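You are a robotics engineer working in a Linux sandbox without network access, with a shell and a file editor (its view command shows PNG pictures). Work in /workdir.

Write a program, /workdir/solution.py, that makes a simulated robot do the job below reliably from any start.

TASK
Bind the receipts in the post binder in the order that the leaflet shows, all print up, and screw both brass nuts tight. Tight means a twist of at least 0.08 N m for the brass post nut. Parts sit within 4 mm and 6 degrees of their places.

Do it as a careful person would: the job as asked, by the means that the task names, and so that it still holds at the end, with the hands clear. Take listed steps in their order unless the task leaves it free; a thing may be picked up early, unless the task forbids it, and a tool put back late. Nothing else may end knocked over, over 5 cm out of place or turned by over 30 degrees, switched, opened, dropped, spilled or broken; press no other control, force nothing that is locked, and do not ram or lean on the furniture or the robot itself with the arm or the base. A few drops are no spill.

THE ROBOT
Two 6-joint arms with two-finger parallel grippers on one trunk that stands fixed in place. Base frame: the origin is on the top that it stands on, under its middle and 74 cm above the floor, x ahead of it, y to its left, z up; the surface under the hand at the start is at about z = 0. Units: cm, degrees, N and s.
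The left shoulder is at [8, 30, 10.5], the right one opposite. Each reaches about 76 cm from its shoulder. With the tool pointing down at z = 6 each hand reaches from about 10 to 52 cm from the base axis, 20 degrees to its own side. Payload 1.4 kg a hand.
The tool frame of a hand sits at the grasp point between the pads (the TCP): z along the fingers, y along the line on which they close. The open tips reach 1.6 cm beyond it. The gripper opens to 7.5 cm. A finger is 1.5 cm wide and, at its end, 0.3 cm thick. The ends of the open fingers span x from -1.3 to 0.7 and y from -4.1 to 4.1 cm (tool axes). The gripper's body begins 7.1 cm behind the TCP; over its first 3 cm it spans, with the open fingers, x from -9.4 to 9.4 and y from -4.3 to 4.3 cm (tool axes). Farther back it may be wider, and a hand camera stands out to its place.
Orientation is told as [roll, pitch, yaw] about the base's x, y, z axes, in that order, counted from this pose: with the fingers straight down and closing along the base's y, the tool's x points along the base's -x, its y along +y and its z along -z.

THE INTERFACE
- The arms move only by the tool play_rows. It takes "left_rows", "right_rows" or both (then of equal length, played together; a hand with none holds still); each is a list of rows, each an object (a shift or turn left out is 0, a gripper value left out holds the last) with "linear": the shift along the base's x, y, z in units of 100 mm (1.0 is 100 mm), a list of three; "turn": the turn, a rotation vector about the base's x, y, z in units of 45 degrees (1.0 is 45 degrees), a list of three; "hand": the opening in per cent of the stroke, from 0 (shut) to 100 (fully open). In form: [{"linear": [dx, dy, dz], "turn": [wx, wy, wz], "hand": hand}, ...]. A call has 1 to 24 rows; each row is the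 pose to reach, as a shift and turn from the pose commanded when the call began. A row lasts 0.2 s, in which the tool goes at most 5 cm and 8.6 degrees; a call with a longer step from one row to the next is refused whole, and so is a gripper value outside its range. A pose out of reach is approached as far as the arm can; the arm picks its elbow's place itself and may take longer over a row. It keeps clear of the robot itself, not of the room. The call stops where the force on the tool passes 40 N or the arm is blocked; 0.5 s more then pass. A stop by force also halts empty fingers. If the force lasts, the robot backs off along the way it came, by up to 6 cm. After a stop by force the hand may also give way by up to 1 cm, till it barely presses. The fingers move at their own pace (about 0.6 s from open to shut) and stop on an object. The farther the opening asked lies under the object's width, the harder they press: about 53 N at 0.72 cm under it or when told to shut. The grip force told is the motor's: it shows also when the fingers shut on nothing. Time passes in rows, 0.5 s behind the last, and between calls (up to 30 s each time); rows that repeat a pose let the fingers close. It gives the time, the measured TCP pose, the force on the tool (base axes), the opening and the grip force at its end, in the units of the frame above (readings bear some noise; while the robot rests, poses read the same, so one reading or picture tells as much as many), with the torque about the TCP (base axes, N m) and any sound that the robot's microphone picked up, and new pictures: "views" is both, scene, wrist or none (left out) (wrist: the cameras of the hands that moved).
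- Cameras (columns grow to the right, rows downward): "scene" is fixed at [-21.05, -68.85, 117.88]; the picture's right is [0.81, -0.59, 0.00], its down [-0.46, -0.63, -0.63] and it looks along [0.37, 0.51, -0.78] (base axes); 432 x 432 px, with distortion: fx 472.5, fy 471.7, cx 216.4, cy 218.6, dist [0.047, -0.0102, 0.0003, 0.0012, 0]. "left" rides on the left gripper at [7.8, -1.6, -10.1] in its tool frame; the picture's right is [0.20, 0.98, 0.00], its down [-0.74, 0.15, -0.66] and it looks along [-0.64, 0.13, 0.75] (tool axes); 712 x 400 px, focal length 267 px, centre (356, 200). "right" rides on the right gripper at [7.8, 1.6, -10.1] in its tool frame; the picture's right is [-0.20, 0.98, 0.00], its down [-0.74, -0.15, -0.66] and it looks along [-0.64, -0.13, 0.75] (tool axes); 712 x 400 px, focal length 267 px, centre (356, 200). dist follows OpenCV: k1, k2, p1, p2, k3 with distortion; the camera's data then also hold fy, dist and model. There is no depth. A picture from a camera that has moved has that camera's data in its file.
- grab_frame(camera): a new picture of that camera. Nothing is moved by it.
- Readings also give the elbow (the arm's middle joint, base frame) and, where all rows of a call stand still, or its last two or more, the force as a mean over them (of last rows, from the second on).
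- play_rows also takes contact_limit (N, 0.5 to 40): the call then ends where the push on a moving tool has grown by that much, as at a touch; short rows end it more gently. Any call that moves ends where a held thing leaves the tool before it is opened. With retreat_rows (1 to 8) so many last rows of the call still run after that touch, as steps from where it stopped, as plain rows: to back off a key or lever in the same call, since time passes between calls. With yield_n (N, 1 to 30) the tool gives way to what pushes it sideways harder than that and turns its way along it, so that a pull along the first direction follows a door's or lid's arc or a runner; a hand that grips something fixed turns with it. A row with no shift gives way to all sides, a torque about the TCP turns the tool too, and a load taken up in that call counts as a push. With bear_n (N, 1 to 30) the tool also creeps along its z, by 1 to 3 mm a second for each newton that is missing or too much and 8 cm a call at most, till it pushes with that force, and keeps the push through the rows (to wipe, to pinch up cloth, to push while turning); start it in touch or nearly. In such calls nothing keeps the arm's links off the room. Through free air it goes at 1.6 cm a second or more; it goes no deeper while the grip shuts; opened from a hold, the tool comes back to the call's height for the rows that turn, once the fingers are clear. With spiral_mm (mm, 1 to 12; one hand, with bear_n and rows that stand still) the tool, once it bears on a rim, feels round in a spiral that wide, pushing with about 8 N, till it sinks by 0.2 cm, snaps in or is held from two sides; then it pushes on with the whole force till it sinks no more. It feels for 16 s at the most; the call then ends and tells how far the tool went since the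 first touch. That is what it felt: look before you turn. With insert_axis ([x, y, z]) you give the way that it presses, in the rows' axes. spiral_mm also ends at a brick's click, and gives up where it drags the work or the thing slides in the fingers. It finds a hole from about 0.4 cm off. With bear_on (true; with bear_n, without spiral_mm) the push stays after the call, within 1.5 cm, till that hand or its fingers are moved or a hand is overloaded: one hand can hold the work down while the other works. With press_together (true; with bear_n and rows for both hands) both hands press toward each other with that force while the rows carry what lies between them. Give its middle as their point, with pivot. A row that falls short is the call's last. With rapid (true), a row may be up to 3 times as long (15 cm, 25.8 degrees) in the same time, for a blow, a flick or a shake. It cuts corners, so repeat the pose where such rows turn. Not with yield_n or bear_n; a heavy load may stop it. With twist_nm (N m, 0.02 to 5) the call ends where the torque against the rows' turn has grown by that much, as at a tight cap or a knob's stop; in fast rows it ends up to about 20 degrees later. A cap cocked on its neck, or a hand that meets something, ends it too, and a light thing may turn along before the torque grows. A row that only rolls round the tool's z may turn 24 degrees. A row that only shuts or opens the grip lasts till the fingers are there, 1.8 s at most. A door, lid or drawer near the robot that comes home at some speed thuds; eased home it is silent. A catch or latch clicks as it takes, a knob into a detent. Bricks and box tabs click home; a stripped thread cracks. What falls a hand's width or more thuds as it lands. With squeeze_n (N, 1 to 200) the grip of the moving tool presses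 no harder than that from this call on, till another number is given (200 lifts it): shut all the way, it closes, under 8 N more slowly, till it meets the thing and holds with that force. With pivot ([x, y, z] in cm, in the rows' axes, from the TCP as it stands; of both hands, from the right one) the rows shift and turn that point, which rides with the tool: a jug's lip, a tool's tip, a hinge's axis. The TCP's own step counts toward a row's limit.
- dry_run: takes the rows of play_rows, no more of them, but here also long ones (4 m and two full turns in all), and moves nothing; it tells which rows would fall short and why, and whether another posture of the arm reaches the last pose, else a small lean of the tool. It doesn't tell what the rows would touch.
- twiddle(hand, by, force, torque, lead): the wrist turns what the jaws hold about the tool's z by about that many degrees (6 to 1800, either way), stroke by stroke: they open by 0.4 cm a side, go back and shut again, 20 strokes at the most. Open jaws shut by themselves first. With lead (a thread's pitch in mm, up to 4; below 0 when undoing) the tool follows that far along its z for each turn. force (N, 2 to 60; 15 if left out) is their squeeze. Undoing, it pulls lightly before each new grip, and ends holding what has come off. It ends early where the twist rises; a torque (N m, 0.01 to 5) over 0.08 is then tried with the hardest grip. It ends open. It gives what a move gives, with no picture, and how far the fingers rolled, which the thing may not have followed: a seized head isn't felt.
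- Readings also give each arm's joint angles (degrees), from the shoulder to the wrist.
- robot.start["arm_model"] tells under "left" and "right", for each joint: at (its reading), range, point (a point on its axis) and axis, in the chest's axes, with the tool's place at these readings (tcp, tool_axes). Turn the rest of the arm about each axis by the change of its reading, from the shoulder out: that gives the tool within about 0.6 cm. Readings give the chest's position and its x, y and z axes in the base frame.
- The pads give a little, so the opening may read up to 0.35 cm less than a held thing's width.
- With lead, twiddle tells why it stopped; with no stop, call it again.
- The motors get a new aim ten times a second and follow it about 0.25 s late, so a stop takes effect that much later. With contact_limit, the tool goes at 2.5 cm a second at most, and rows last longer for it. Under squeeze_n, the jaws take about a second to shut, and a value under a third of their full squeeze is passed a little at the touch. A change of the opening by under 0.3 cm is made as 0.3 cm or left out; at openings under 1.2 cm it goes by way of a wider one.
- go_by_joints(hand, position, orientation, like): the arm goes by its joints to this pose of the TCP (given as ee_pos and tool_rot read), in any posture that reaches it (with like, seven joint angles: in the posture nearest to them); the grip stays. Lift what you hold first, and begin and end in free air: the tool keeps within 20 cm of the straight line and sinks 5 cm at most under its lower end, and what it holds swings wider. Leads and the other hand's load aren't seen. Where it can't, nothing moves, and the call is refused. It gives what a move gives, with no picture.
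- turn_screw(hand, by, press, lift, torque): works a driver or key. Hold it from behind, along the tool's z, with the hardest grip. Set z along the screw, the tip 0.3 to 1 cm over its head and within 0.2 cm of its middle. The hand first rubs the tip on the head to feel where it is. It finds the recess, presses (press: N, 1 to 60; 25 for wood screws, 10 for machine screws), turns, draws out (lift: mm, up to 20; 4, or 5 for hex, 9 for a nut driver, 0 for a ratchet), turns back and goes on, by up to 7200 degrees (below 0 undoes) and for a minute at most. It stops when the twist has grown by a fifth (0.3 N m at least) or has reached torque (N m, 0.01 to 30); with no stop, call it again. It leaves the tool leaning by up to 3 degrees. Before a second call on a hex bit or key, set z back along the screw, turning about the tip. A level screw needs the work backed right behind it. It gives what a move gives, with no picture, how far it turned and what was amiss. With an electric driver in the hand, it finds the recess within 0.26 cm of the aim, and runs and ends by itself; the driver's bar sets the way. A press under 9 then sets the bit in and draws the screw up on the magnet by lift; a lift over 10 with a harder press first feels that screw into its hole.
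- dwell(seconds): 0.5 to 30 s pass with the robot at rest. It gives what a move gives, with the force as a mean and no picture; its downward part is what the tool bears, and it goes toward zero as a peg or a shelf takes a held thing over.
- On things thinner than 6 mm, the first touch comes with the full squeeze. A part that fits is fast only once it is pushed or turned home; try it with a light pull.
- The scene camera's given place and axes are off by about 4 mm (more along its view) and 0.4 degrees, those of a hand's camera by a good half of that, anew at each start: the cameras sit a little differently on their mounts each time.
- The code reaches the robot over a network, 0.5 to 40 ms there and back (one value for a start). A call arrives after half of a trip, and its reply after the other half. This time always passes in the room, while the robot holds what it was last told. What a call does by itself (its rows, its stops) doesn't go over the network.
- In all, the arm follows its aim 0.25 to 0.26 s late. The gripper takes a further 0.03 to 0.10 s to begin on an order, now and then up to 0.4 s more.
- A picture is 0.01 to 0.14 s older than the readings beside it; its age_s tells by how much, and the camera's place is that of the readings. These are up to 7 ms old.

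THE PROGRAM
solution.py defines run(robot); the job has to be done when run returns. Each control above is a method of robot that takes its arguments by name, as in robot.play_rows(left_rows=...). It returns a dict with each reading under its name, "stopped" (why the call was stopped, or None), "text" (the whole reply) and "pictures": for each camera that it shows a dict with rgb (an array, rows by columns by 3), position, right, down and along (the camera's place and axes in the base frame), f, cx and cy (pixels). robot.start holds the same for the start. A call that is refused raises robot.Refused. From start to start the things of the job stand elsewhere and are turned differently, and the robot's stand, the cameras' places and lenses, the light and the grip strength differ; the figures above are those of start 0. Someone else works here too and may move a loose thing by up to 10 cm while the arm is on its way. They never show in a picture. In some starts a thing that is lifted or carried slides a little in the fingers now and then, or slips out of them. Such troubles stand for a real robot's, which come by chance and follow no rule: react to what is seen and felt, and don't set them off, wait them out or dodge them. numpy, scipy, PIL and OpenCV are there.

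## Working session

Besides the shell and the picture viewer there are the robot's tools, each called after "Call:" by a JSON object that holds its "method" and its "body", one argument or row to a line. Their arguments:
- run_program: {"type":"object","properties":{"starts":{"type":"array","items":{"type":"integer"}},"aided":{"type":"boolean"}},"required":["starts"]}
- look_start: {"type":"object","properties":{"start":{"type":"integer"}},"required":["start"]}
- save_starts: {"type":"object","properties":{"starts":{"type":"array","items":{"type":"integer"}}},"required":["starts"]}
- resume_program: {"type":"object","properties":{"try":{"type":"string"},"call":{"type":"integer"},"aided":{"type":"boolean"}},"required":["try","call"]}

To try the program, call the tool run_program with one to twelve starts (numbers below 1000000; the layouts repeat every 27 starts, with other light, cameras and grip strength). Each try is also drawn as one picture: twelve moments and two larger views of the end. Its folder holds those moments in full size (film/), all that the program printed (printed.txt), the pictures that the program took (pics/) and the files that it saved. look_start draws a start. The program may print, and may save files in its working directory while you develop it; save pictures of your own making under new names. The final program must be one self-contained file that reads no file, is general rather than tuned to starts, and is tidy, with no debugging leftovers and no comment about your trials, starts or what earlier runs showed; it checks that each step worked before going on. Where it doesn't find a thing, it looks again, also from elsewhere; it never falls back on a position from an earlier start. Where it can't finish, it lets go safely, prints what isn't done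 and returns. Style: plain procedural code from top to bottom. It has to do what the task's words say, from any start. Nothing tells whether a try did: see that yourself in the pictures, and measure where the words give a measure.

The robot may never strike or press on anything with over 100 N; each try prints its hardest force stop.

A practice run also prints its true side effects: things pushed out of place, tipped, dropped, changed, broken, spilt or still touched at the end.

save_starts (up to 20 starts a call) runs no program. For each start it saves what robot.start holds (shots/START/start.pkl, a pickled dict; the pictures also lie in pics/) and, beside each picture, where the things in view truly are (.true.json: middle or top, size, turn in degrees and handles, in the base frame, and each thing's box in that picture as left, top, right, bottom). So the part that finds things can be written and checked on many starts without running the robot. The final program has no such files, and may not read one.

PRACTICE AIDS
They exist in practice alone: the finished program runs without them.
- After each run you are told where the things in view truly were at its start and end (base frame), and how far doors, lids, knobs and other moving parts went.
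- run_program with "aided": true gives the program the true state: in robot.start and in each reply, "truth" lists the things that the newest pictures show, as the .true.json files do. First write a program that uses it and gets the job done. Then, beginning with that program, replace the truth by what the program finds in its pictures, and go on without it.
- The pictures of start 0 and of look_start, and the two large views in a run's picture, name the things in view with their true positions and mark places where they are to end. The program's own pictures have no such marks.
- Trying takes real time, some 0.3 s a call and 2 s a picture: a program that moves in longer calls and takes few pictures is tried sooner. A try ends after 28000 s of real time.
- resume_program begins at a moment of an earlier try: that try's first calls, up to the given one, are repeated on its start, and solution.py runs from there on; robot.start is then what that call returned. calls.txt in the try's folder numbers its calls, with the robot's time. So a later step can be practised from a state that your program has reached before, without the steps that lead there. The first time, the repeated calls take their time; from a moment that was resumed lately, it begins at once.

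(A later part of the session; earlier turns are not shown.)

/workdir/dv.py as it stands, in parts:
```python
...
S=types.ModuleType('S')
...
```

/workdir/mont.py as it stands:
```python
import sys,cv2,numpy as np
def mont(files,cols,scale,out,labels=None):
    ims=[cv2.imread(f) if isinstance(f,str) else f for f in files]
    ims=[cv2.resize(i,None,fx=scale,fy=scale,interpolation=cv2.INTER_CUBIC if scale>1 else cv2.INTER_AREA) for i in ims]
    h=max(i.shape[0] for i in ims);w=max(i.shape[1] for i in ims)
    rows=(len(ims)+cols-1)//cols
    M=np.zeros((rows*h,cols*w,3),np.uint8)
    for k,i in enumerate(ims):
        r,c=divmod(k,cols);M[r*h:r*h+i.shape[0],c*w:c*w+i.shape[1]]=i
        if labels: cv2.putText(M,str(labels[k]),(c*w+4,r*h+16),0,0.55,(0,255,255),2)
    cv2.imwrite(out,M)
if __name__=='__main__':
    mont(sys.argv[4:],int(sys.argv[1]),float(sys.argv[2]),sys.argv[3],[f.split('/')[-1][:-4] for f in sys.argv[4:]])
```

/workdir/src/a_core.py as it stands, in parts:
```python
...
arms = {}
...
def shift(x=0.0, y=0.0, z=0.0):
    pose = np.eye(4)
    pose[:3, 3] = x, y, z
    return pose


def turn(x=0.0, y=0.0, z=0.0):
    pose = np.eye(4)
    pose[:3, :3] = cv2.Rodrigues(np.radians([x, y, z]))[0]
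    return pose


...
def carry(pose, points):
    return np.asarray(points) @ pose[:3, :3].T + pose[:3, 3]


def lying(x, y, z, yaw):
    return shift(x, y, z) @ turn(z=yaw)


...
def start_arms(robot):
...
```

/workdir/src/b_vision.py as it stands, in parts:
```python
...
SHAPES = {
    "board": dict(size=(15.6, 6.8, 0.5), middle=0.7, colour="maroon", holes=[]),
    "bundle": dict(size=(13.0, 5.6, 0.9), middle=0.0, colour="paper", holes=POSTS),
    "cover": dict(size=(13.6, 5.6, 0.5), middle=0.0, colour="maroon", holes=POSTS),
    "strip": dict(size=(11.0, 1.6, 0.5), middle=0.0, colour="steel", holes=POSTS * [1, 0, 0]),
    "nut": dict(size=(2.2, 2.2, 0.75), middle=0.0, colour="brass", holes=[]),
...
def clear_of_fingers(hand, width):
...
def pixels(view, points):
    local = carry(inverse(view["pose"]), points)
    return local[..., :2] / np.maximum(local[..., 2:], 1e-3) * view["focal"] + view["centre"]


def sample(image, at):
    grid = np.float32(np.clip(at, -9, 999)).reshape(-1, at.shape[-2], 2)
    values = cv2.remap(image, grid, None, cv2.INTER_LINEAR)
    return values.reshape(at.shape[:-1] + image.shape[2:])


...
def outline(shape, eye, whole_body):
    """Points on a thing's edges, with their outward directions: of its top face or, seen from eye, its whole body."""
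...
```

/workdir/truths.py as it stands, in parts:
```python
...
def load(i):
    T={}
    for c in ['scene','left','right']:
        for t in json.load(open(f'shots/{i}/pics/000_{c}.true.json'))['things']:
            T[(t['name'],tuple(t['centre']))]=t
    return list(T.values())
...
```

```bash
cd /workdir; cat dev.py; cat dv.py; cat pics.py; cat truths.py
```

```text
# ---- DEV
import pickle, time
np.set_printoptions(precision=2, suppress=True, linewidth=200)
TRUTH = {}
LOG = []
class Spy:
    def __init__(s, r):
        s.r = r; s.start = r.start; s.n = 0; s.note(r.start); s.verbose = False; s.last = r.start
    def note(s, reply):
        for t in reply.get('truth') or []:
            if 'nut' in t['name']:
                continue
            TRUTH[t['name']] = t
        if reply.get('truth'):
            TRUTH['nuts'] = [t for t in reply['truth'] if 'nut' in t['name']]
    def __getattr__(s, name):
        def call(**k):
            reply = getattr(s.r, name)(**k); s.n += 1; s.note(reply)
            if name != 'grab_frame': s.last = reply
            extra = [l for l in reply['text'].split('\n') if not l.startswith(('left', 'right', 'chest', 'time_s'))]
            if name != 'grab_frame' and (extra or reply['stopped']): print('   [%d]' % s.n, name, reply['stopped'], extra)
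            return reply
        return call
_look = look
def look(hand, tag=''):
    v = _look(hand)
    LOG.append(dict(n=room['robot'].n, hand=hand, q=v['q'], offset=arms[hand]['offset'].copy(), width=arms[hand]['width'], tag=tag, truth=dict(TRUTH), aim=arms[hand]['aim']))
    pickle.dump(LOG, open('log.pkl', 'wb'))
    return v
def tname(name):
    return {'board': 'binder back board', 'cover': 'binder front cover', 'strip': 'steel clamp strip'}.get(name, name.replace(' card', ' tab card').replace(' bundle', ' banded receipt bundle'))
def shape_of(name): return SHAPES['bundle' if 'bundle' in name else name]
def true_pose(name):
    t = TRUTH[tname(name)]
    p = lying(t['centre'][0], t['centre'][1], 0.5 if name == 'board' else t['foot_top_z'][1], t['yaw'])
    return p @ shift(x=-0.7) if name == 'board' or 'card' in name else p
def show(name):
    t = TRUTH[tname(name)]; return f"{name} {t['centre']} yaw {t['yaw']} tilt {t['tilt']} z {t['foot_top_z']}"
def pp(p): return f"{p[:3,3]} {turn_of(p @ DOWN if p[2,2] < 0 else p)}"
def force(hand):
    r = room['robot'].last; return f"F {r[hand+'_ft_force']} T {r[hand+'_torque']} w {r[hand+'_gripper_width']} g {r[hand+'_grasp_force']}"
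def go(hand, pose, opening=None):
    q = joints_for(hand, pose)
    assert leeway(q) > 0, (pp(pose), q)
    return follow(hand, joint_line(hand, arms[hand]['q'], q), opening)
def calib(view, found, true):
    hand = view['hand']; arm = arms[hand]; inc = inverse(view['pose']) @ found['pose']
    def err(c):
        p = inverse(true) @ forward(hand, view['q'] + c[:6]) @ arm['mount'] @ inc @ nudge(c[6:]); return np.r_[p[:3, 3], turn_of(p)]
    for _ in range(1):
        e, J = slopes(err, np.r_[arm['offset'], np.zeros(6)]); A, B = J[:, :6], J[:, 6:]
        N = B @ found['covariance'] @ B.T + A * SLACK ** 2 @ A.T + np.diag([.1, .1, .1, .3, .3, .5]) ** 2
        K = arm['doubt'] @ A.T @ np.linalg.inv(A @ arm['doubt'] @ A.T + N)
        arm['offset'] = arm['offset'] - K @ e; arm['doubt'] = arm['doubt'] - K @ A @ arm['doubt']
    view['pose'] = forward(hand, view['q'] + arm['offset']) @ arm['mount']; found['pose'] = view['pose'] @ inc
    print('calib err', e, 'offset', arm['offset'], 'agree %.2f' % found['agree'])
def dev_find(hand, name, cal=True):
    v = look(hand, name); t = true_pose(name); sh = shape_of(name); best = None
    for g in candidates(v, sh, t[2, 3], t[:3, 3], 4, 2) + [t]:
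        if abs(wrap(yaw_of(g) - yaw_of(t))) > 90: g = g @ shift(x=sh['middle']) @ turn(z=180) @ shift(x=-sh['middle'])
        f = fit(v, sh, g, [1, 1, 1, 4, 4, 5])
        if best is None or f['agree'] > best['agree']: best = f
    if cal: calib(v, best, t)
    print('found', name, pp(best['pose']), 'agree %.2f seen %.2f' % (best['agree'], best['seen']), '|', show(name))
    return best['pose']
def begin(robot):
    start_arms(Spy(robot))
def hold(part, flip, dz, lean=0):
    return part @ turn(z=180 * flip) @ shift(x=FINGER_MIDDLE * 1.0, z=dz) @ turn(y=-lean) @ DOWN
def approach(hand, pose, d=None, size=2.0, within=0.08, tries=5):
    a = arms[hand]; t = joints_for(hand, pose)
    if d is None:
        d = np.sign(joints_for(hand, shift(z=-1) @ pose) - t); d[[0, 4, 5]] = 1
    fix = np.zeros(6)
    for k in range(tries):
        back = t - d * (size + LAG); end = t + d * LAG + fix
        play(hand, [back, back, back] + [back + (end - back) * p for p in (.3, .55, .75, .9, 1)] + [end, end])
        e = (tool_pose(hand) - pose)[:3, 3]
        print('   approach', e, t - a['q'])
        if np.linalg.norm(e[:2]) < within: break
        fix += (t - a['q']) * 0.5
    return d
def pick(h, name, flip, lean, dz, squeeze, opening=7.5):
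    go(h, hold(true_pose(name), flip, 11, lean), opening); top = true_pose(name)[2, 3]
    part = levelled(dev_find(h, name), top)
    slide(h, hold(part, flip, 4, lean)); part = levelled(dev_find(h, name), top)
    slide(h, hold(part, flip, dz, lean)); print('down', pp(tool_pose(h)), pp(hold(part, flip, dz, lean)), force(h))
    set_fingers(h, 0, squeeze); print('shut', force(h))
    slide(h, hold(part, flip, 11, lean), pace=1.5); print('up', force(h))
    v = look(h, 'held'); print(show(name))
    f = fit(v, shape_of(name), tool_pose(h) @ inverse(hold(np.eye(4), flip, dz, lean)), [1, 1, 1, 4, 4, 5]); inhand = inverse(tool_pose(h)) @ f['pose']
    print('inhand', pp(inhand), f['agree'], f['seen'], pp(f['pose']))
    return inhand
def home_in(hand, goal, gap=0.7, within=0.04, tries=8):
    a = arms[hand]; t = joints_for(hand, goal)
    r = np.linalg.norm(goal[:2, 3] - [6, 30 * SIDE[hand]]); up = np.array([0, -np.degrees(gap / r), 0, 0, 0, 0])
    d = np.array([1, 1, 1, 1, 1, 1.]); size = np.array([1, 1.5, 1.5, 2, 2, 2.])
    back = t + up - d * (size + LAG); end = t + up + d * LAG
    play(hand, [back, back, back] + [back + (end - back) * p for p in (.3, .55, .75, .9, 1)] + [end, end])
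    fix = np.zeros(6); W = np.array([0, 0, 0, 1, 1, 1.]); base = a['q'].copy()
    for k in range(tries):
        q = a['q']
        def err(c):
            p = forward(hand, q + a['offset'] + np.r_[0, c[0], 0, c[1:]]); return np.r_[(p - goal)[:3, 3], wrap(yaw_of(p) - yaw_of(goal)) * 0.07]
        e, J = slopes(err, np.array([-up[1], 0, 0, 0])); c = np.array([-up[1], 0, 0, 0]) - np.linalg.solve(J, e)
        e = e - J[:, 0] * e[2] / J[2, 0]
        print('   home', e, c)
        if np.linalg.norm(e) < within: break
        want = np.r_[base[:3], q[3:] + c[1:]]
        back = want - W * (size + LAG); end = want + W * LAG + fix
        play(hand, [back, back] + [back + (end - back) * p for p in (.4, .7, .9, 1)] + [end])
        fix += W * (want - a['q']) * 0.4
    return c[0]
def stroke(hand, degrees, rows=5):
    q = arms[hand]['q']; e2 = np.eye(6)[1]
    play(hand, [q] + [q + e2 * (degrees + np.sign(degrees) * LAG[1]) * k / rows for k in range(1, rows + 1)] + [q + e2 * (degrees + np.sign(degrees) * LAG[1])])
def nut_truth(near):
    return min(TRUTH['nuts'], key=lambda t: np.linalg.norm(np.array(t['centre'][:2]) - near[:2]))
def resync(r, h):
    take_readings(r); arms[h]['aim'] = read_pose(r, h)
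def restore(robot, run, n):
    begin(robot)
    for e in pickle.load(open(f'/workdir/runs/{run}/log.pkl', 'rb')):
        if e['n'] <= n: arms[e['hand']].update(offset=e['offset'], aim=e['aim'])
import importlib.util,pickle,sys,glob,json,numpy as np,cv2,types,time
np.set_printoptions(precision=2,suppress=True,linewidth=200)
S=types.ModuleType('S')
exec(compile(''.join(open(f).read() for f in sorted(glob.glob('/workdir/src/[a-y]_*.py'))),'sol','exec'),S.__dict__)
from mont import mont
def draw(im,view,shape,pose,col=(255,255,0),sc=1):
    p,_=S.outline(shape,S.carry(S.inverse(pose),view['pose'][:3,3]),False)
    if len(shape['holes']): p=np.vstack([p,S.hole_rims(shape)[0]])
    for u in S.pixels(view,S.carry(pose,p)):
        if abs(u).max()<2000: cv2.circle(im,tuple(np.int32(((u+.5)*sc-.5)*8)),4,col,-1,cv2.LINE_AA,3)
def bgr(view): return np.uint8(np.clip(view['rgb'][...,::-1],0,255)).copy()
def views_of(run,offset=None):
    import os
    L=pickle.load(open(f'/workdir/runs/{run}/log.pkl','rb'))
    fs=sorted(f for f in glob.glob(f'/workdir/runs/{run}/pics/*.png') if not os.path.basename(f).startswith('000'))
    S.start_arms(types.SimpleNamespace(start=pickle.load(open('/workdir/shots/0/start.pkl','rb'))))
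    for e,f in zip(L,fs):
        a=S.arms[e['hand']];a['q']=e['q'];a['offset']=e['offset'] if offset is None else offset;a['width']=e['width']
        pic=json.load(open(f[:-4]+'.json'));pic['rgb']=cv2.imread(f)[...,::-1]
        v=S.make_view(e['hand'],pic);v['log']=e;v['raw']=pic['rgb'];v['file']=f
        yield v
import sys,glob,os
from mont import mont
run=glob.glob(f'/workdir/runs/{sys.argv[1]}*')[0]
f=[x for x in sorted(glob.glob(run+'/pics/*.png'),key=lambda x:int(os.path.basename(x).split('_')[0])) if not os.path.basename(x).startswith('000')]
a,b=(int(sys.argv[2]),int(sys.argv[3])) if len(sys.argv)>3 else (0,10**6)
f=[x for x in f if a<=int(os.path.basename(x).split('_')[0])<=b][-12:]
mont(f,3 if len(f)>4 else 2,float(sys.argv[4]) if len(sys.argv)>4 else .7,'/workdir/v/a.png',[os.path.basename(x)[:-4] for x in f])
import json,glob
def load(i):
    T={}
    for c in ['scene','left','right']:
        for t in json.load(open(f'shots/{i}/pics/000_{c}.true.json'))['things']:
            T[(t['name'],tuple(t['centre']))]=t
    return list(T.values())
if __name__=='__main__':
  names=set()
  for i in range(31):
    T=load(i)
    s=[]
    for t in sorted(T,key=lambda t:t['name'].split()[-1]):
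        names.add((t['name'],tuple(t['size']),tuple(sorted(t.keys()))))
        n=t['name']
        if 'bundle' in n or 'nut' in n or 'strip' in n or 'binder' in n and 'front' not in n:
            s.append(f"{n[:3]}({t['centre'][0]:.0f},{t['centre'][1]:.0f},{t['yaw']:.0f}{'' if not t['tilt'] else ' T'+str(t['tilt'])})")
    print(i,' '.join(s))
  for n in sorted(names): print(n)
```

```bash
cd /workdir; python3 truths.py; cat e6.py; cat e7.py; cat t1.py; cat mont.py
```

```text
0 gre(39,-39,35) ora(22,-25,23) blu(62,-27,103) red(18,0,-56) yel(42,-14,10) bra(46,-24,-151) bra(38,-26,-145) ste(49,-3,-117)
1 gre(41,-37,155) ora(26,-26,9) blu(22,-38,-173) red(17,-11,36) yel(48,-21,96) bra(56,-34,38) bra(51,-9,-77) ste(42,-5,-91)
2 gre(43,-39,3) ora(18,-46,64) blu(45,-55,-67) red(25,-28,175) yel(43,-27,-171) bra(22,-16,-21) bra(34,-54,148) ste(46,-13,-106)
3 gre(45,-15,-4) ora(17,-10,-25) blu(40,-29,-108) red(55,-33,-116) yel(46,-7,0) bra(58,-22,107) bra(22,-31,-83) ste(43,4,-110)
4 gre(41,-58,-161) ora(28,-37,11) blu(17,-46,177) red(16,-15,128) yel(47,-27,-61) bra(51,-42,21) bra(38,-37,175) ste(41,-10,-62)
5 bin(32,27,-90) gre(48,-2,-109) ora(17,11,12) blu(33,-4,-70) red(19,-10,140) yel(42,12,9) bra(61,2,165) bra(51,-14,-101) ste(41,31,-89)
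6 bin(32,17,-90) gre(38,-18,-9) ora(54,-9,-175) blu(12,-12,100) red(14,5,114) yel(45,4,-176) bra(59,-16,-170) bra(30,-6,-70) ste(42,14,-72)
7 bin(32,17,-90) gre(18,-16,-49) ora(23,-4,174) blu(36,-17,167) red(14,12,42) yel(46,7,-28) bra(37,-4,48) bra(46,-4,163) ste(45,23,-56)
8 gre(42,-38,12) ora(41,-28,177) blu(33,-51,162) red(23,-34,-179) yel(16,-14,6) bra(53,-45,-56) ste(43,-15,-114)
9 gre(40,-12,-158) ora(17,-16,11) blu(55,-33,-33) red(20,-1,88) yel(22,-35,-66) bra(40,4,-48) bra(46,-22,69) ste(47,4,-91)
10 gre(41,-20,-38) ora(20,10,-48) blu(45,-36,-132) red(15,-17,156) yel(46,-6,6) bra(27,-10,58) bra(60,-20,-92) ste(46,9,-72)
11 bin(32,37,-90) gre(44,18,-138) ora(28,15,0) blu(60,-4,79) red(20,27,-11) yel(30,6,-4) bra(29,-7,-178) bra(43,-1,-142) ste(48,37,-114)
12 gre(44,-31,118) ora(26,-24,-99) blu(28,-40,-91) red(18,-7,-54) yel(45,-14,-25) bra(43,-45,165) bra(35,-35,76) ste(44,-1,-65)
13 gre(55,-20,2) ora(22,-12,28) blu(33,-29,-29) red(17,10,10) yel(42,-7,1) bra(39,11,-137) bra(56,-29,-140) ste(46,3,-102)
14 gre(44,-45,73) ora(30,-47,11) blu(17,-56,-2) red(20,-19,25) yel(59,-56,14) bra(41,-31,87) bra(48,-56,-49) ste(42,-18,-101)
15 gre(43,-31,-79) ora(28,-24,13) blu(24,-41,129) red(22,-1,-70) yel(46,-18,-2) bra(55,-29,0) bra(60,-32,-109) ste(46,-6,-109)
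16 gre(49,-27,-97) ora(24,-26,-16) blu(33,-45,-98) red(15,-7,-63) yel(53,-42,9) bra(42,-15,-98) bra(25,-3,5) ste(43,-1,-100)
17 gre(19,39,-170) ora(20,14,178) blu(28,-0,24) red(19,30,-8) yel(43,21,-170) bra(42,14,30) bra(53,-2,66) ste(44,42,-98)
18 gre(44,-15,0) ora(22,-19,4) blu(50,-29,-93) red(26,-7,1) yel(42,-7,3) bra(19,6,145) bra(29,-35,-15) ste(50,12,-101)
19 gre(39,-30,16) ora(21,-23,-46) blu(20,-43,2) red(17,-8,-1) yel(44,-18,158) bra(32,-40,-153) bra(57,-36,144) ste(46,-2,-92)
20 gre(49,-34,56) ora(29,-18,0) blu(18,-42,155) red(18,-2,118) yel(46,-16,3) bra(40,-26,91) bra(38,-44,47) ste(44,-6,-66)
21 gre(46,-46,0) ora(20,-43,152) blu(43,-59,53) red(19,-29,168) yel(19,-61,32) bra(56,-56,108) bra(44,-20,60) ste(48,-30,-74)
22 gre(44,-22,137) ora(26,-16,32) blu(23,-35,100) red(17,-1,0) yel(44,-4,-153) bra(59,-26,6) bra(43,-36,80) ste(46,11,-79)
23 gre(54,-64,140) ora(27,-44,7) blu(35,-57,-12) red(16,-22,7) yel(44,-41,-61) bra(8,-54,-84) bra(46,-54,-131) ste(49,-24,-92)
24 gre(51,-20,172) ora(36,-11,51) blu(23,-32,130) red(15,-1,102) yel(53,-33,-162) bra(19,-19,153) bra(41,-36,130) ste(50,10,-82)
25 bin(32,12,-90) gre(42,-27,-91) ora(20,-21,-5) blu(57,-25,42) red(18,-4,-5) yel(45,-9,-94) bra(39,7,-153) bra(37,-7,14) ste(48,8,-92)
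26 gre(47,-29,-106) ora(24,-15,10) blu(20,-25,-165) red(21,3,100) yel(37,-10,-80) bra(36,-24,-35) bra(44,-3,3) ste(44,8,-109)
27 gre(39,-39,35) ora(22,-25,23) blu(62,-27,103) red(18,0,-56) yel(42,-14,10) bra(46,-24,-151) bra(38,-26,-145) ste(49,-3,-117)
28 gre(41,-37,155) ora(26,-26,9) blu(22,-38,-173) red(17,-11,36) yel(48,-21,96) bra(56,-34,38) bra(51,-9,-77) ste(42,-5,-91)
29 gre(43,-39,3) ora(18,-46,64) blu(45,-55,-67) red(25,-28,175) yel(43,-27,-171) bra(22,-16,-21) bra(34,-54,148) ste(46,-13,-106)
30 gre(45,-15,-4) ora(17,-10,-25) blu(40,-29,-108) red(55,-33,-116) yel(46,-7,0) bra(58,-22,107) bra(22,-31,-83) ste(43,4,-110)
('bar rest', (9.0, 4.0, 1.3), ('box', 'centre', 'foot_top_z', 'name', 'size', 'tilt', 'yaw'))
('bar rest', (9.0, 4.0, 1.3), ('centre', 'foot_top_z', 'name', 'size', 'tilt', 'yaw'))
('binder back board', (15.6, 6.8, 8.3), ('centre', 'foot_top_z', 'name', 'size', 'tilt', 'yaw'))
('binder front cover', (13.6, 5.6, 0.5), ('centre', 'foot_top_z', 'name', 'size', 'tilt', 'yaw'))
('blue banded receipt bundle', (13.0, 5.6, 0.9), ('box', 'centre', 'foot_top_z', 'name', 'size', 'tilt', 'yaw'))
('blue banded receipt bundle', (13.0, 5.6, 0.9), ('centre', 'foot_top_z', 'name', 'size', 'tilt', 'yaw'))
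('blue gear', (6.0, 6.0, 1.8), ('box', 'centre', 'foot_top_z', 'name', 'size', 'tilt', 'yaw'))
('blue tab card', (14.4, 5.6, 0.2), ('centre', 'foot_top_z', 'name', 'size', 'tilt', 'yaw'))
('brass post nut', (2.2, 2.2, 1.3), ('box', 'centre', 'foot_top_z', 'name', 'size', 'tilt', 'yaw'))
('brass post nut', (2.2, 2.2, 1.3), ('centre', 'foot_top_z', 'name', 'size', 'tilt', 'yaw'))
('card rest', (25.0, 10.0, 1.3), ('centre', 'foot_top_z', 'name', 'size', 'tilt', 'yaw'))
('green banded receipt bundle', (13.0, 5.6, 0.9), ('box', 'centre', 'foot_top_z', 'name', 'size', 'tilt', 'yaw'))
('green banded receipt bundle', (13.0, 5.6, 0.9), ('centre', 'foot_top_z', 'name', 'size', 'tilt', 'yaw'))
('green tab card', (14.4, 5.6, 0.2), ('centre', 'foot_top_z', 'name', 'size', 'tilt', 'yaw'))
('orange banded receipt bundle', (13.0, 5.6, 0.9), ('box', 'centre', 'foot_top_z', 'name', 'size', 'tilt', 'yaw'))
('orange banded receipt bundle', (13.0, 5.6, 0.9), ('centre', 'foot_top_z', 'name', 'size', 'tilt', 'yaw'))
('orange tab card', (14.4, 5.6, 0.2), ('box', 'centre', 'foot_top_z', 'name', 'size', 'tilt', 'yaw'))
('orange tab card', (14.4, 5.6, 0.2), ('centre', 'foot_top_z', 'name', 'size', 'tilt', 'yaw'))
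('red banded receipt bundle', (13.0, 5.6, 0.9), ('box', 'centre', 'foot_top_z', 'name', 'size', 'tilt', 'yaw'))
('red banded receipt bundle', (13.0, 5.6, 0.9), ('centre', 'foot_top_z', 'name', 'size', 'tilt', 'yaw'))
('red tab card', (14.4, 5.6, 0.2), ('box', 'centre', 'foot_top_z', 'name', 'size', 'tilt', 'yaw'))
('red tab card', (14.4, 5.6, 0.2), ('centre', 'foot_top_z', 'name', 'size', 'tilt', 'yaw'))
('small blue stamp', (2.5, 1.9, 5.8), ('centre', 'foot_top_z', 'name', 'size', 'tilt', 'yaw'))
('small red stamp', (2.5, 1.9, 5.8), ('centre', 'foot_top_z', 'name', 'size', 'tilt', 'yaw'))
('small stamp wheel', (13.9, 14.0, 3.0), ('centre', 'foot_top_z', 'name', 'size', 'tilt', 'yaw'))
('steel clamp strip', (11.0, 1.6, 0.5), ('box', 'centre', 'foot_top_z', 'name', 'size', 'tilt', 'yaw'))
('steel clamp strip', (11.0, 1.6, 0.5), ('centre', 'foot_top_z', 'name', 'size', 'tilt', 'yaw'))
('yellow banded receipt bundle', (13.0, 5.6, 0.9), ('box', 'centre', 'foot_top_z', 'name', 'size', 'tilt', 'yaw'))
('yellow banded receipt bundle', (13.0, 5.6, 0.9), ('centre', 'foot_top_z', 'name', 'size', 'tilt', 'yaw'))
('yellow tab card', (14.4, 5.6, 0.2), ('centre', 'foot_top_z', 'name', 'size', 'tilt', 'yaw'))
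def run(robot):
    restore(robot, '013_start0', 42); h = 'right'; R = room['robot']; post = np.array([34.2, -0.9])
    inhand = shift(0.29, -0.07, 1.0) @ DOWN
    def rep(tag):
        look(h); t = nut_truth(post); print(tag, t['centre'], t['yaw'], t['tilt'], t['foot_top_z'], pp(tool_pose(h) @ inhand), force(h), show('board'))
    for s in (.7, .7, 1):
        stroke(h, s); rep('press')
    nut = tool_pose(h) @ inhand; xy = nut[:2, 3]; z = nut[2, 3]
    def swing(a, b, z, opening=None):
        follow(h, [joints_for(h, lying(*xy, z, y) @ inverse(inhand)) for y in np.linspace(a, b, int(abs(a - b) / 6) + 2)], opening, free=False)
    for k in range(5):
        swing(110, 30, z - .3); rep('half'); swing(30, -50, z - .3); rep('turned')
        z = (tool_pose(h) @ inhand)[2, 3]
        set_fingers(h, 4.5); rep('open'); swing(-50, 110, z); rep('back'); set_fingers(h, 0, 15); print(force(h))
def run(robot):
    begin(robot); h = 'right'; a = arms[h]; rng = np.random.default_rng(0); out = []
    for (x, y, yaw, lean) in [(32.5, -6, 90, 0), (32.5, -20, -90, 0)]:
        goal = lying(x, y, 13, yaw) @ turn(y=-lean) @ DOWN; go(h, goal, 5.6); t = joints_for(h, goal); print(t)
        for size, parts in [(2, (.4, .7, .9, 1)), (1, (.5, 1)), (1, (1,)), (.6, (1,)), (1.5, np.linspace(.1, 1, 10))]:
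            E = []; base = a['q'].copy(); W = np.array([0, 0, 0, 1, 1, 1.])
            for k in range(10):
                want = base + W * rng.uniform(-.3, .3, 6); back = want - W * (size + LAG); end = want + W * LAG
                play(h, [back, back] + [back + (end - back) * p for p in parts] + [end, end, want]); E.append(a['q'] - want)
            E = np.array(E); print('wrist', size, len(parts), E.mean(0), E.std(0))
        e2 = np.eye(6)[1]
        for prof in [(.2, .4, .6, .8, 1, 1), np.linspace(.3, 1, 14), (1, 1), (.4, .55, .7, .85, 1, 1)]:
            E = []
            for k in range(6):
                d = np.ones(6); size = np.array([1, 1.5, 1.5, 2, 2, 2.]); back = t - d * (size + LAG); end = t + d * LAG
                play(h, [back, back, back] + [back + (end - back) * p for p in (.3, .55, .75, .9, 1)] + [end, end, t]); q = a['q'].copy()
                play(h, [q]); q1 = a['q'].copy()
                play(h, [q + e2 * 3.2 * p for p in prof]); dq = a['q'] - q1
                E.append(np.r_[dq, 10 * (forward(h, a['q']) - forward(h, q1 + e2 * dq))[:2, 3], 10 * (forward(h, q1) - forward(h, q))[:2, 3]])
            E = np.array(E); print('stroke', len(prof), E.mean(0), E.std(0))
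from dv import *
from xv import truth_of
import collections
for run in sys.argv[1:]:
  L=pickle.load(open(f'runs/{run}/log.pkl','rb'));T=truth_of(L)
  S.start_arms(types.SimpleNamespace(start=L[0][1]));ims=[];st=collections.defaultdict(list)
  t0=time.time()
  for tag,r in L:
    for h,pic in r.get('pictures',{}).items():
        if h=='scene': continue
        S.take_readings(r);a=S.arms[h];a['doubt']=a['doubt']+np.eye(6)*(.004*abs(a['q']-a['seen_at']).max())**2;a['seen_at']=a['q']
        v=S.make_view(h,pic);im=bgr(v);mid=v['pose'][:3,3]+v['pose'][:3,2]*[15,15,0]
        for n,sh in S.SHAPES.items():
            top=sh['size'][2]+(S.REST_TOP if n in('cover','strip') or 'card' in n else 0)
            for g in S.candidates(v,sh,top,mid,28):
                sp=[1,1,1,4,4,5] if n not in('nut','strip') else [1,1,.3,1,1,5]
                f=S.fit(v,sh,g,sp)
                if len(sh['holes']) and n!='strip':
                    c=[S.hole_contrast(v,f['pose']@S.turn(z=a),sh['holes']) for a in (0,180)]
                    if c[1]>c[0]: f=S.fit(v,sh,f['pose']@S.turn(z=180),sp,(4,))
                    c=sorted(c)
                else: c=[0,S.hole_contrast(v,f['pose'],sh['holes'] if n=='strip' else [np.zeros(3)])]
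                key={'board':'back','cover':'front'}.get(n,n.replace(' card',' tab'))
                d=[(np.linalg.norm(S.carry(f['pose'],[sh['middle']+.7*('card' in n),0,0])[:2]-t['centre'][:2]),t['name']) for t in T if key in t['name']]
                ok=min(d)[0]<3
                acc=f['agree']>.6 and f['seen']>.5
                if acc and n not in('nut','strip'): acc=S.learn_offsets(v,f,top)
                st[n.split()[-1],ok].append((f['agree'],f['seen'],*c,acc))
                if n=='bundle' and ok and acc and S.band_colour(v,f['pose'])!=min(d)[1].split()[0]: print('band',S.band_colour(v,f['pose']),min(d))
                draw(im,v,sh,f['pose'],(0,255,0) if acc and ok else (0,0,255) if acc else (255,255,0) if ok else (255,0,255))
        ims.append(im)
  print(time.time()-t0,len(ims),[S.arms[h]['offset'] for h in S.arms])
  for k,x in sorted(st.items()):
    x=np.array(x);print(k,len(x),'agree',np.percentile(x[:,0],[0,25,50,75,100]),'hole',np.percentile(x[:,3],[0,25,50,100]),'acc',x[:,4].sum())
  mont(ims[::3][:15],3,.85,'v/a.png')
import sys,cv2,numpy as np
def mont(files,cols,scale,out,labels=None):
    ims=[cv2.imread(f) if isinstance(f,str) else f for f in files]
    ims=[cv2.resize(i,None,fx=scale,fy=scale,interpolation=cv2.INTER_CUBIC if scale>1 else cv2.INTER_AREA) for i in ims]
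    h=max(i.shape[0] for i in ims);w=max(i.shape[1] for i in ims)
    rows=(len(ims)+cols-1)//cols
    M=np.zeros((rows*h,cols*w,3),np.uint8)
    for k,i in enumerate(ims):
        r,c=divmod(k,cols);M[r*h:r*h+i.shape[0],c*w:c*w+i.shape[1]]=i
        if labels: cv2.putText(M,str(labels[k]),(c*w+4,r*h+16),0,0.55,(0,255,255),2)
    cv2.imwrite(out,M)
if __name__=='__main__':
    mont(sys.argv[4:],int(sys.argv[1]),float(sys.argv[2]),sys.argv[3],[f.split('/')[-1][:-4] for f in sys.argv[4:]])
```

View /workdir/start0/pics/000_scene.png

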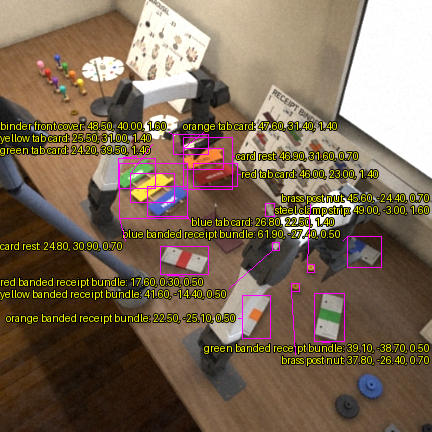

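View /workdir/start0/pics/000_left.png

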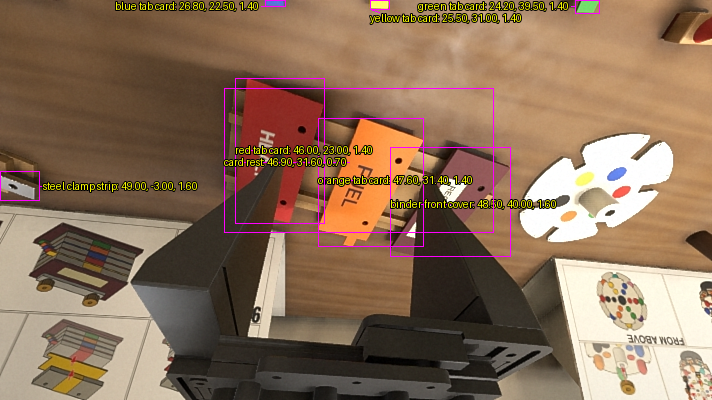

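```bash
cd /workdir; ls runs; ls runs/01[0-3]*/pics | head -80; cat e4.py | head -40; python3 pics.py 011 0 100 .6
```

```text
002_start1
004_start0
005_start0
006_start0
007_start0
007_start3
008_start0
009_start0
010_start0
011_start0
012_start0
013_start0
014_start0
015_start0
runs/010_start0/pics:
000_left.json
000_left.png
000_right.json
000_right.png
000_scene.json
000_scene.png
044_right.json
044_right.png
046_right.json
046_right.png
048_right.json
048_right.png
051_right.json
051_right.png
053_right.json
053_right.png
055_right.json
055_right.png
058_right.json
058_right.png
060_right.json
060_right.png
062_right.json
062_right.png
065_right.json
065_right.png
085_right.json
085_right.png
090_right.json
090_right.png
095_right.json
095_right.png
100_right.json
100_right.png
105_right.json
105_right.png
110_right.json
110_right.png
112_right.json
112_right.png
114_right.json
114_right.png
117_right.json
117_right.png
119_right.json
119_right.png
121_right.json
121_right.png
123_right.json
123_right.png

runs/011_start0/pics:
000_left.json
000_left.png
000_right.json
000_right.png
000_scene.json
000_scene.png
003_left.json
003_left.png
006_left.json
006_left.png
008_left.json
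008_left.png
013_left.json
013_left.png
018_left.json
018_left.png
021_left.json
021_left.png
023_left.json
023_left.png
026_left.json
026_left.png
031_left.json
031_left.png
037_left.json
037_left.png
041_left.json
def run(robot):
    begin(robot); h = 'left'
    TRUTH.setdefault('binder back board', dict(centre=[32.5, 2.4, 4], yaw=-90, tilt=0, foot_top_z=[0, 8.3]))
    go('right', lying(25, -45, 14, -30) @ DOWN)
    go(h, lying(40, 25, 13, -10) @ DOWN); dev_find(h, 'orange card')
    name = 'green card'
    inhand = pick(h, name, 0, 5, 0.7, 200)
    above = lambda z, dx=0, dy=0: lying(32.5 + dx, 3.1 + dy, z, -90) @ inverse(inhand)
    go(h, above(10.5)); e = np.zeros(2)
    for k in range(2):
        approach(h, above(9.8, *-e)); look(h); print(show(name), pp(true_pose(name)), pp(tool_pose(h) @ inhand))
        e = (true_pose(name) - tool_pose(h) @ inhand)[:2, 3]
    for o in [(0, 0), (.15, 0), (-.15, 0), (0, .15), (0, -.15), (.25, 0), (-.25, 0), (0, .25), (0, -.25), (.35, 0), (0, .35)]:
        p = lambda z: above(z, *(np.array(o) - e))
        d = approach(h, p(9.2), within=.06); s = tool_pose(h); zs = []
        for z in (8.6, 8, 7.4):
            follow(h, straight_line(h, p(z), .3), free=False); zs.append((tool_pose(h) - s)[:3, 3])
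        look(h); print('OFFSET', o, *zs, show(name), force(h))
        follow(h, straight_line(h, p(10.5), .6), free=False)
    look(h); print(show(name), show('board'))
    follow(h, straight_line(h, above(9.2, *-e))); approach(h, above(9.2, *-e), within=.06)
    for z in (7.4, 5, 3, 1.2):
        follow(h, straight_line(h, above(z, *-e), .5), free=False); look(h); print(z, pp(tool_pose(h) @ inhand), show(name), force(h))
    follow(h, straight_line(h, above(1.2, *(-e + [2, 0])), .5), free=False); look(h); print('push', show('board'), force(h))
    follow(h, straight_line(h, above(1.2, *-e), .5), free=False)
    set_fingers(h, 7); slide(h, above(12, *-e)); look(h); print(show(name), show('board'))
```

View /workdir/v/a.png

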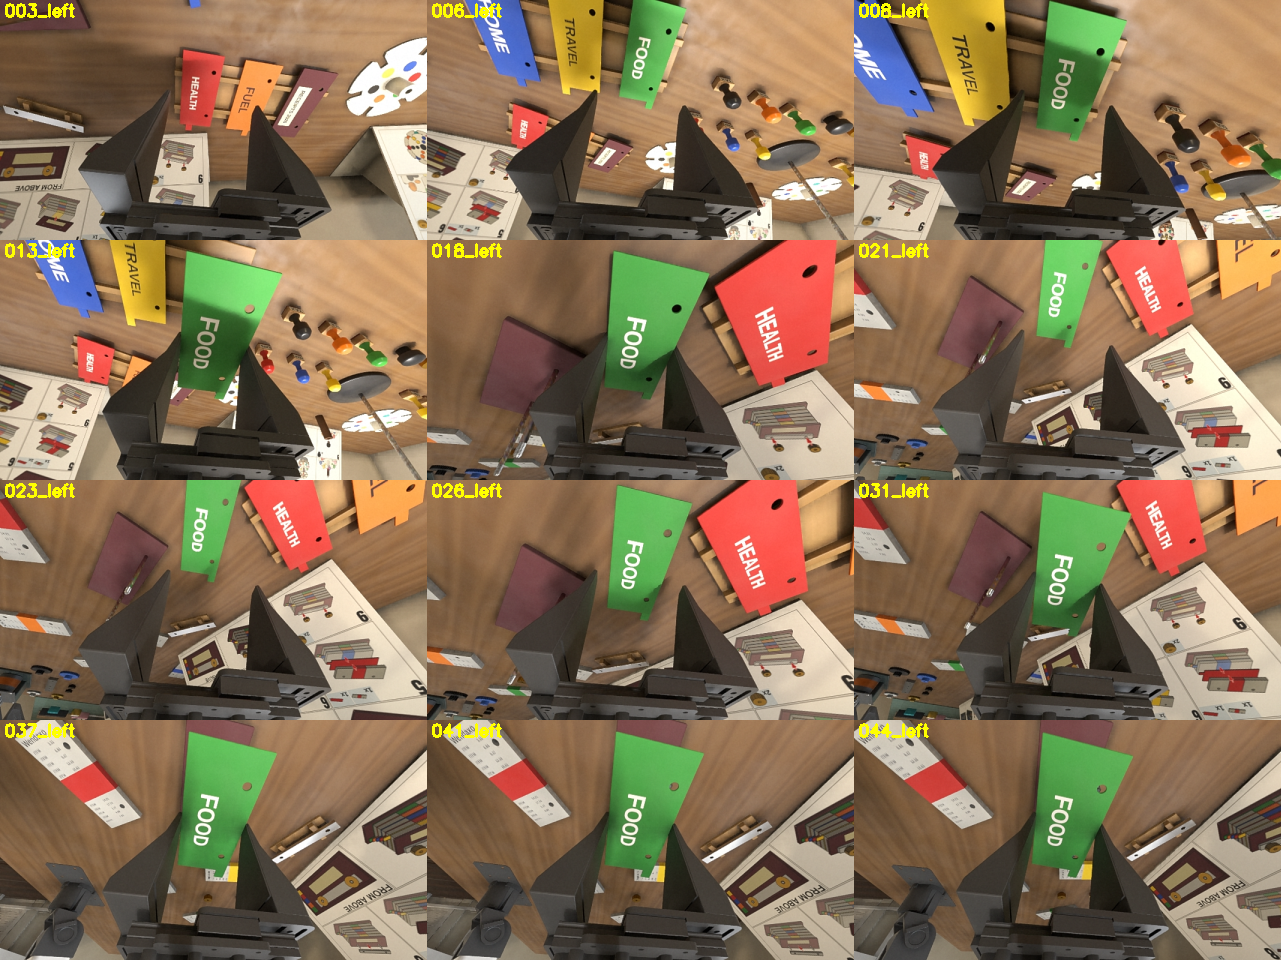

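```bash
cd /workdir; cat > t4.py <<'E'
from dv import *
S.start_arms(types.SimpleNamespace(start=pickle.load(open('/workdir/shots/0/start.pkl','rb'))))
h='left';a=S.arms[h]
board=S.lying(0,0,.5,0)
def vis(flip,lean,dx,dy,dz,top=3):
    grip=S.turn(z=180*flip)@S.shift(x=-.2,z=1.0)@S.turn(y=-lean)@S.DOWN
    part=S.shift(dx*(1-2*flip),dy,9.6+dz); tool=part@grip
    v=dict(pose=tool@a['mount'],focal=267,centre=np.array([356,200.]))
    m=S.clear_of_fingers(h,5.6)
    c=np.array([[x,y,z] for x in(-6.7,6.7) for y in(-2.95,2.95) for z in(0,-.9)])
    cv2.fillConvexPoly(m,cv2.convexHull(np.int32(S.pixels(v,S.carry(part,c)))),0)
    st=[S.sample(m,S.pixels(v,S.carry(board,np.array([[p[0],p[1]+e,z] for z in(6.8,7.3,7.9) for e in(-.45,.45)])))[None]).min() for p in S.POSTS]
    pts,_=S.outline(S.SHAPES['board'],np.zeros(3),False)
    return st,S.sample(m,S.pixels(v,S.carry(board,pts))[None]).mean()
for flip in(0,1):
  for lean in(0,20):
    print('flip',flip,'lean',lean)
    for dx in (0,2,4,6):
      print(' dx',dx,end=': ')
      for dz in (0,2,4,6):
        print(' dz',dz,end=' ')
        for dy in(-2.5,-3.5,-4.5,-6):
            st,b=vis(flip,lean,dx,dy,dz); print('%d%d/%d'%(st[0]>.9,st[1]>.9,b*10),end=' ')
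      print()
E
python3 t4.py; python3 - <<'E'
import cv2
from mont import mont
a=cv2.imread('/workdir/runs/011_start0/pics/023_left.png')[30:260,90:300]
import glob
f=sorted(glob.glob('/workdir/runs/013_start0/pics/*right.png'));print(f)
mont([a]+[cv2.imread(x)[0:230,250:460] for x in f[3:8]],3,2.2,'/workdir/v/a.png')
E
```

```text
flip 0 lean 0
 dx 0:  dz 0 00/1 10/3 10/4 10/4  dz 2 00/1 10/1 10/4 10/4  dz 4 00/1 00/1 10/1 10/4  dz 6 00/0 00/1 00/1 10/4 
 dx 2:  dz 0 00/0 10/2 10/3 11/3  dz 2 00/0 10/0 10/3 11/3  dz 4 00/0 00/0 11/0 11/3  dz 6 00/0 00/0 10/0 11/3 
 dx 4:  dz 0 10/0 11/2 11/3 11/3  dz 2 00/0 10/0 11/2 11/3  dz 4 00/0 00/0 11/0 11/3  dz 6 00/0 00/0 00/0 11/2 
 dx 6:  dz 0 00/0 01/2 01/2 01/3  dz 2 00/0 01/0 01/2 01/3  dz 4 00/0 00/0 01/0 01/2  dz 6 00/0 00/0 00/0 01/2 
flip 0 lean 20
 dx 0:  dz 0 00/0 10/0 10/0 10/3  dz 2 00/0 00/0 10/0 11/2  dz 4 00/0 00/0 00/0 11/1  dz 6 10/0 10/0 10/0 10/1 
 dx 2:  dz 0 10/0 10/0 11/0 11/3  dz 2 10/0 10/0 11/0 11/2  dz 4 00/0 00/0 10/0 11/1  dz 6 00/0 00/0 00/0 00/1 
 dx 4:  dz 0 00/0 01/0 11/0 11/2  dz 2 00/0 00/0 01/0 01/1  dz 4 00/0 00/0 00/0 01/1  dz 6 00/0 00/0 00/0 00/1 
 dx 6:  dz 0 00/0 01/0 01/0 01/2  dz 2 00/0 00/0 01/0 01/1  dz 4 00/0 00/0 00/0 01/1  dz 6 00/0 00/0 00/0 00/1 
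flip 1 lean 0
 dx 0:  dz 0 01/2 01/3 01/3 11/3  dz 2 01/2 01/3 11/3 11/3  dz 4 00/3 01/3 11/3 11/3  dz 6 00/3 11/3 11/3 11/3 
 dx 2:  dz 0 01/2 11/2 10/3 10/3  dz 2 01/2 10/2 10/3 10/3  dz 4 00/2 10/2 10/3 10/3  dz 6 00/2 10/2 10/2 10/3 
 dx 4:  dz 0 10/2 10/2 10/2 10/3  dz 2 10/2 10/2 10/2 10/3  dz 4 00/2 10/2 10/2 10/2  dz 6 00/2 10/2 10/2 10/2 
 dx 6:  dz 0 10/2 10/2 10/2 10/2  dz 2 10/1 10/2 10/2 10/2  dz 4 00/1 10/2 10/2 10/2  dz 6 00/1 10/1 10/2 10/2 
flip 1 lean 20
 dx 0:  dz 0 01/2 01/2 11/2 11/3  dz 2 01/2 11/2 11/2 10/2  dz 4 00/1 10/2 10/2 10/2  dz 6 00/1 10/1 10/2 10/2 
 dx 2:  dz 0 00/2 10/2 10/2 10/2  dz 2 00/1 10/2 10/2 10/2  dz 4 00/1 10/1 10/1 10/2  dz 6 00/1 10/1 10/1 10/1 
 dx 4:  dz 0 10/1 10/1 10/2 10/2  dz 2 10/1 10/1 10/1 10/1  dz 4 00/1 10/1 10/1 10/1  dz 6 00/0 10/0 10/1 10/1 
 dx 6:  dz 0 10/1 10/1 10/1 10/1  dz 2 10/0 10/1 10/1 10/1  dz 4 00/0 10/0 10/1 10/1  dz 6 00/0 10/0 10/0 10/0 
['/workdir/runs/013_start0/pics/000_right.png', '/workdir/runs/013_start0/pics/004_right.png', '/workdir/runs/013_start0/pics/006_right.png', '/workdir/runs/013_start0/pics/011_right.png', '/workdir/runs/013_start0/pics/014_right.png', '/workdir/runs/013_start0/pics/022_right.png', '/workdir/runs/013_start0/pics/032_right.png', '/workdir/runs/013_start0/pics/045_right.png', '/workdir/runs/013_start0/pics/048_right.png', '/workdir/runs/013_start0/pics/050_right.png', '/workdir/runs/013_start0/pics/052_right.png', '/workdir/runs/013_start0/pics/055_right.png', '/workdir/runs/013_start0/pics/058_right.png']
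```

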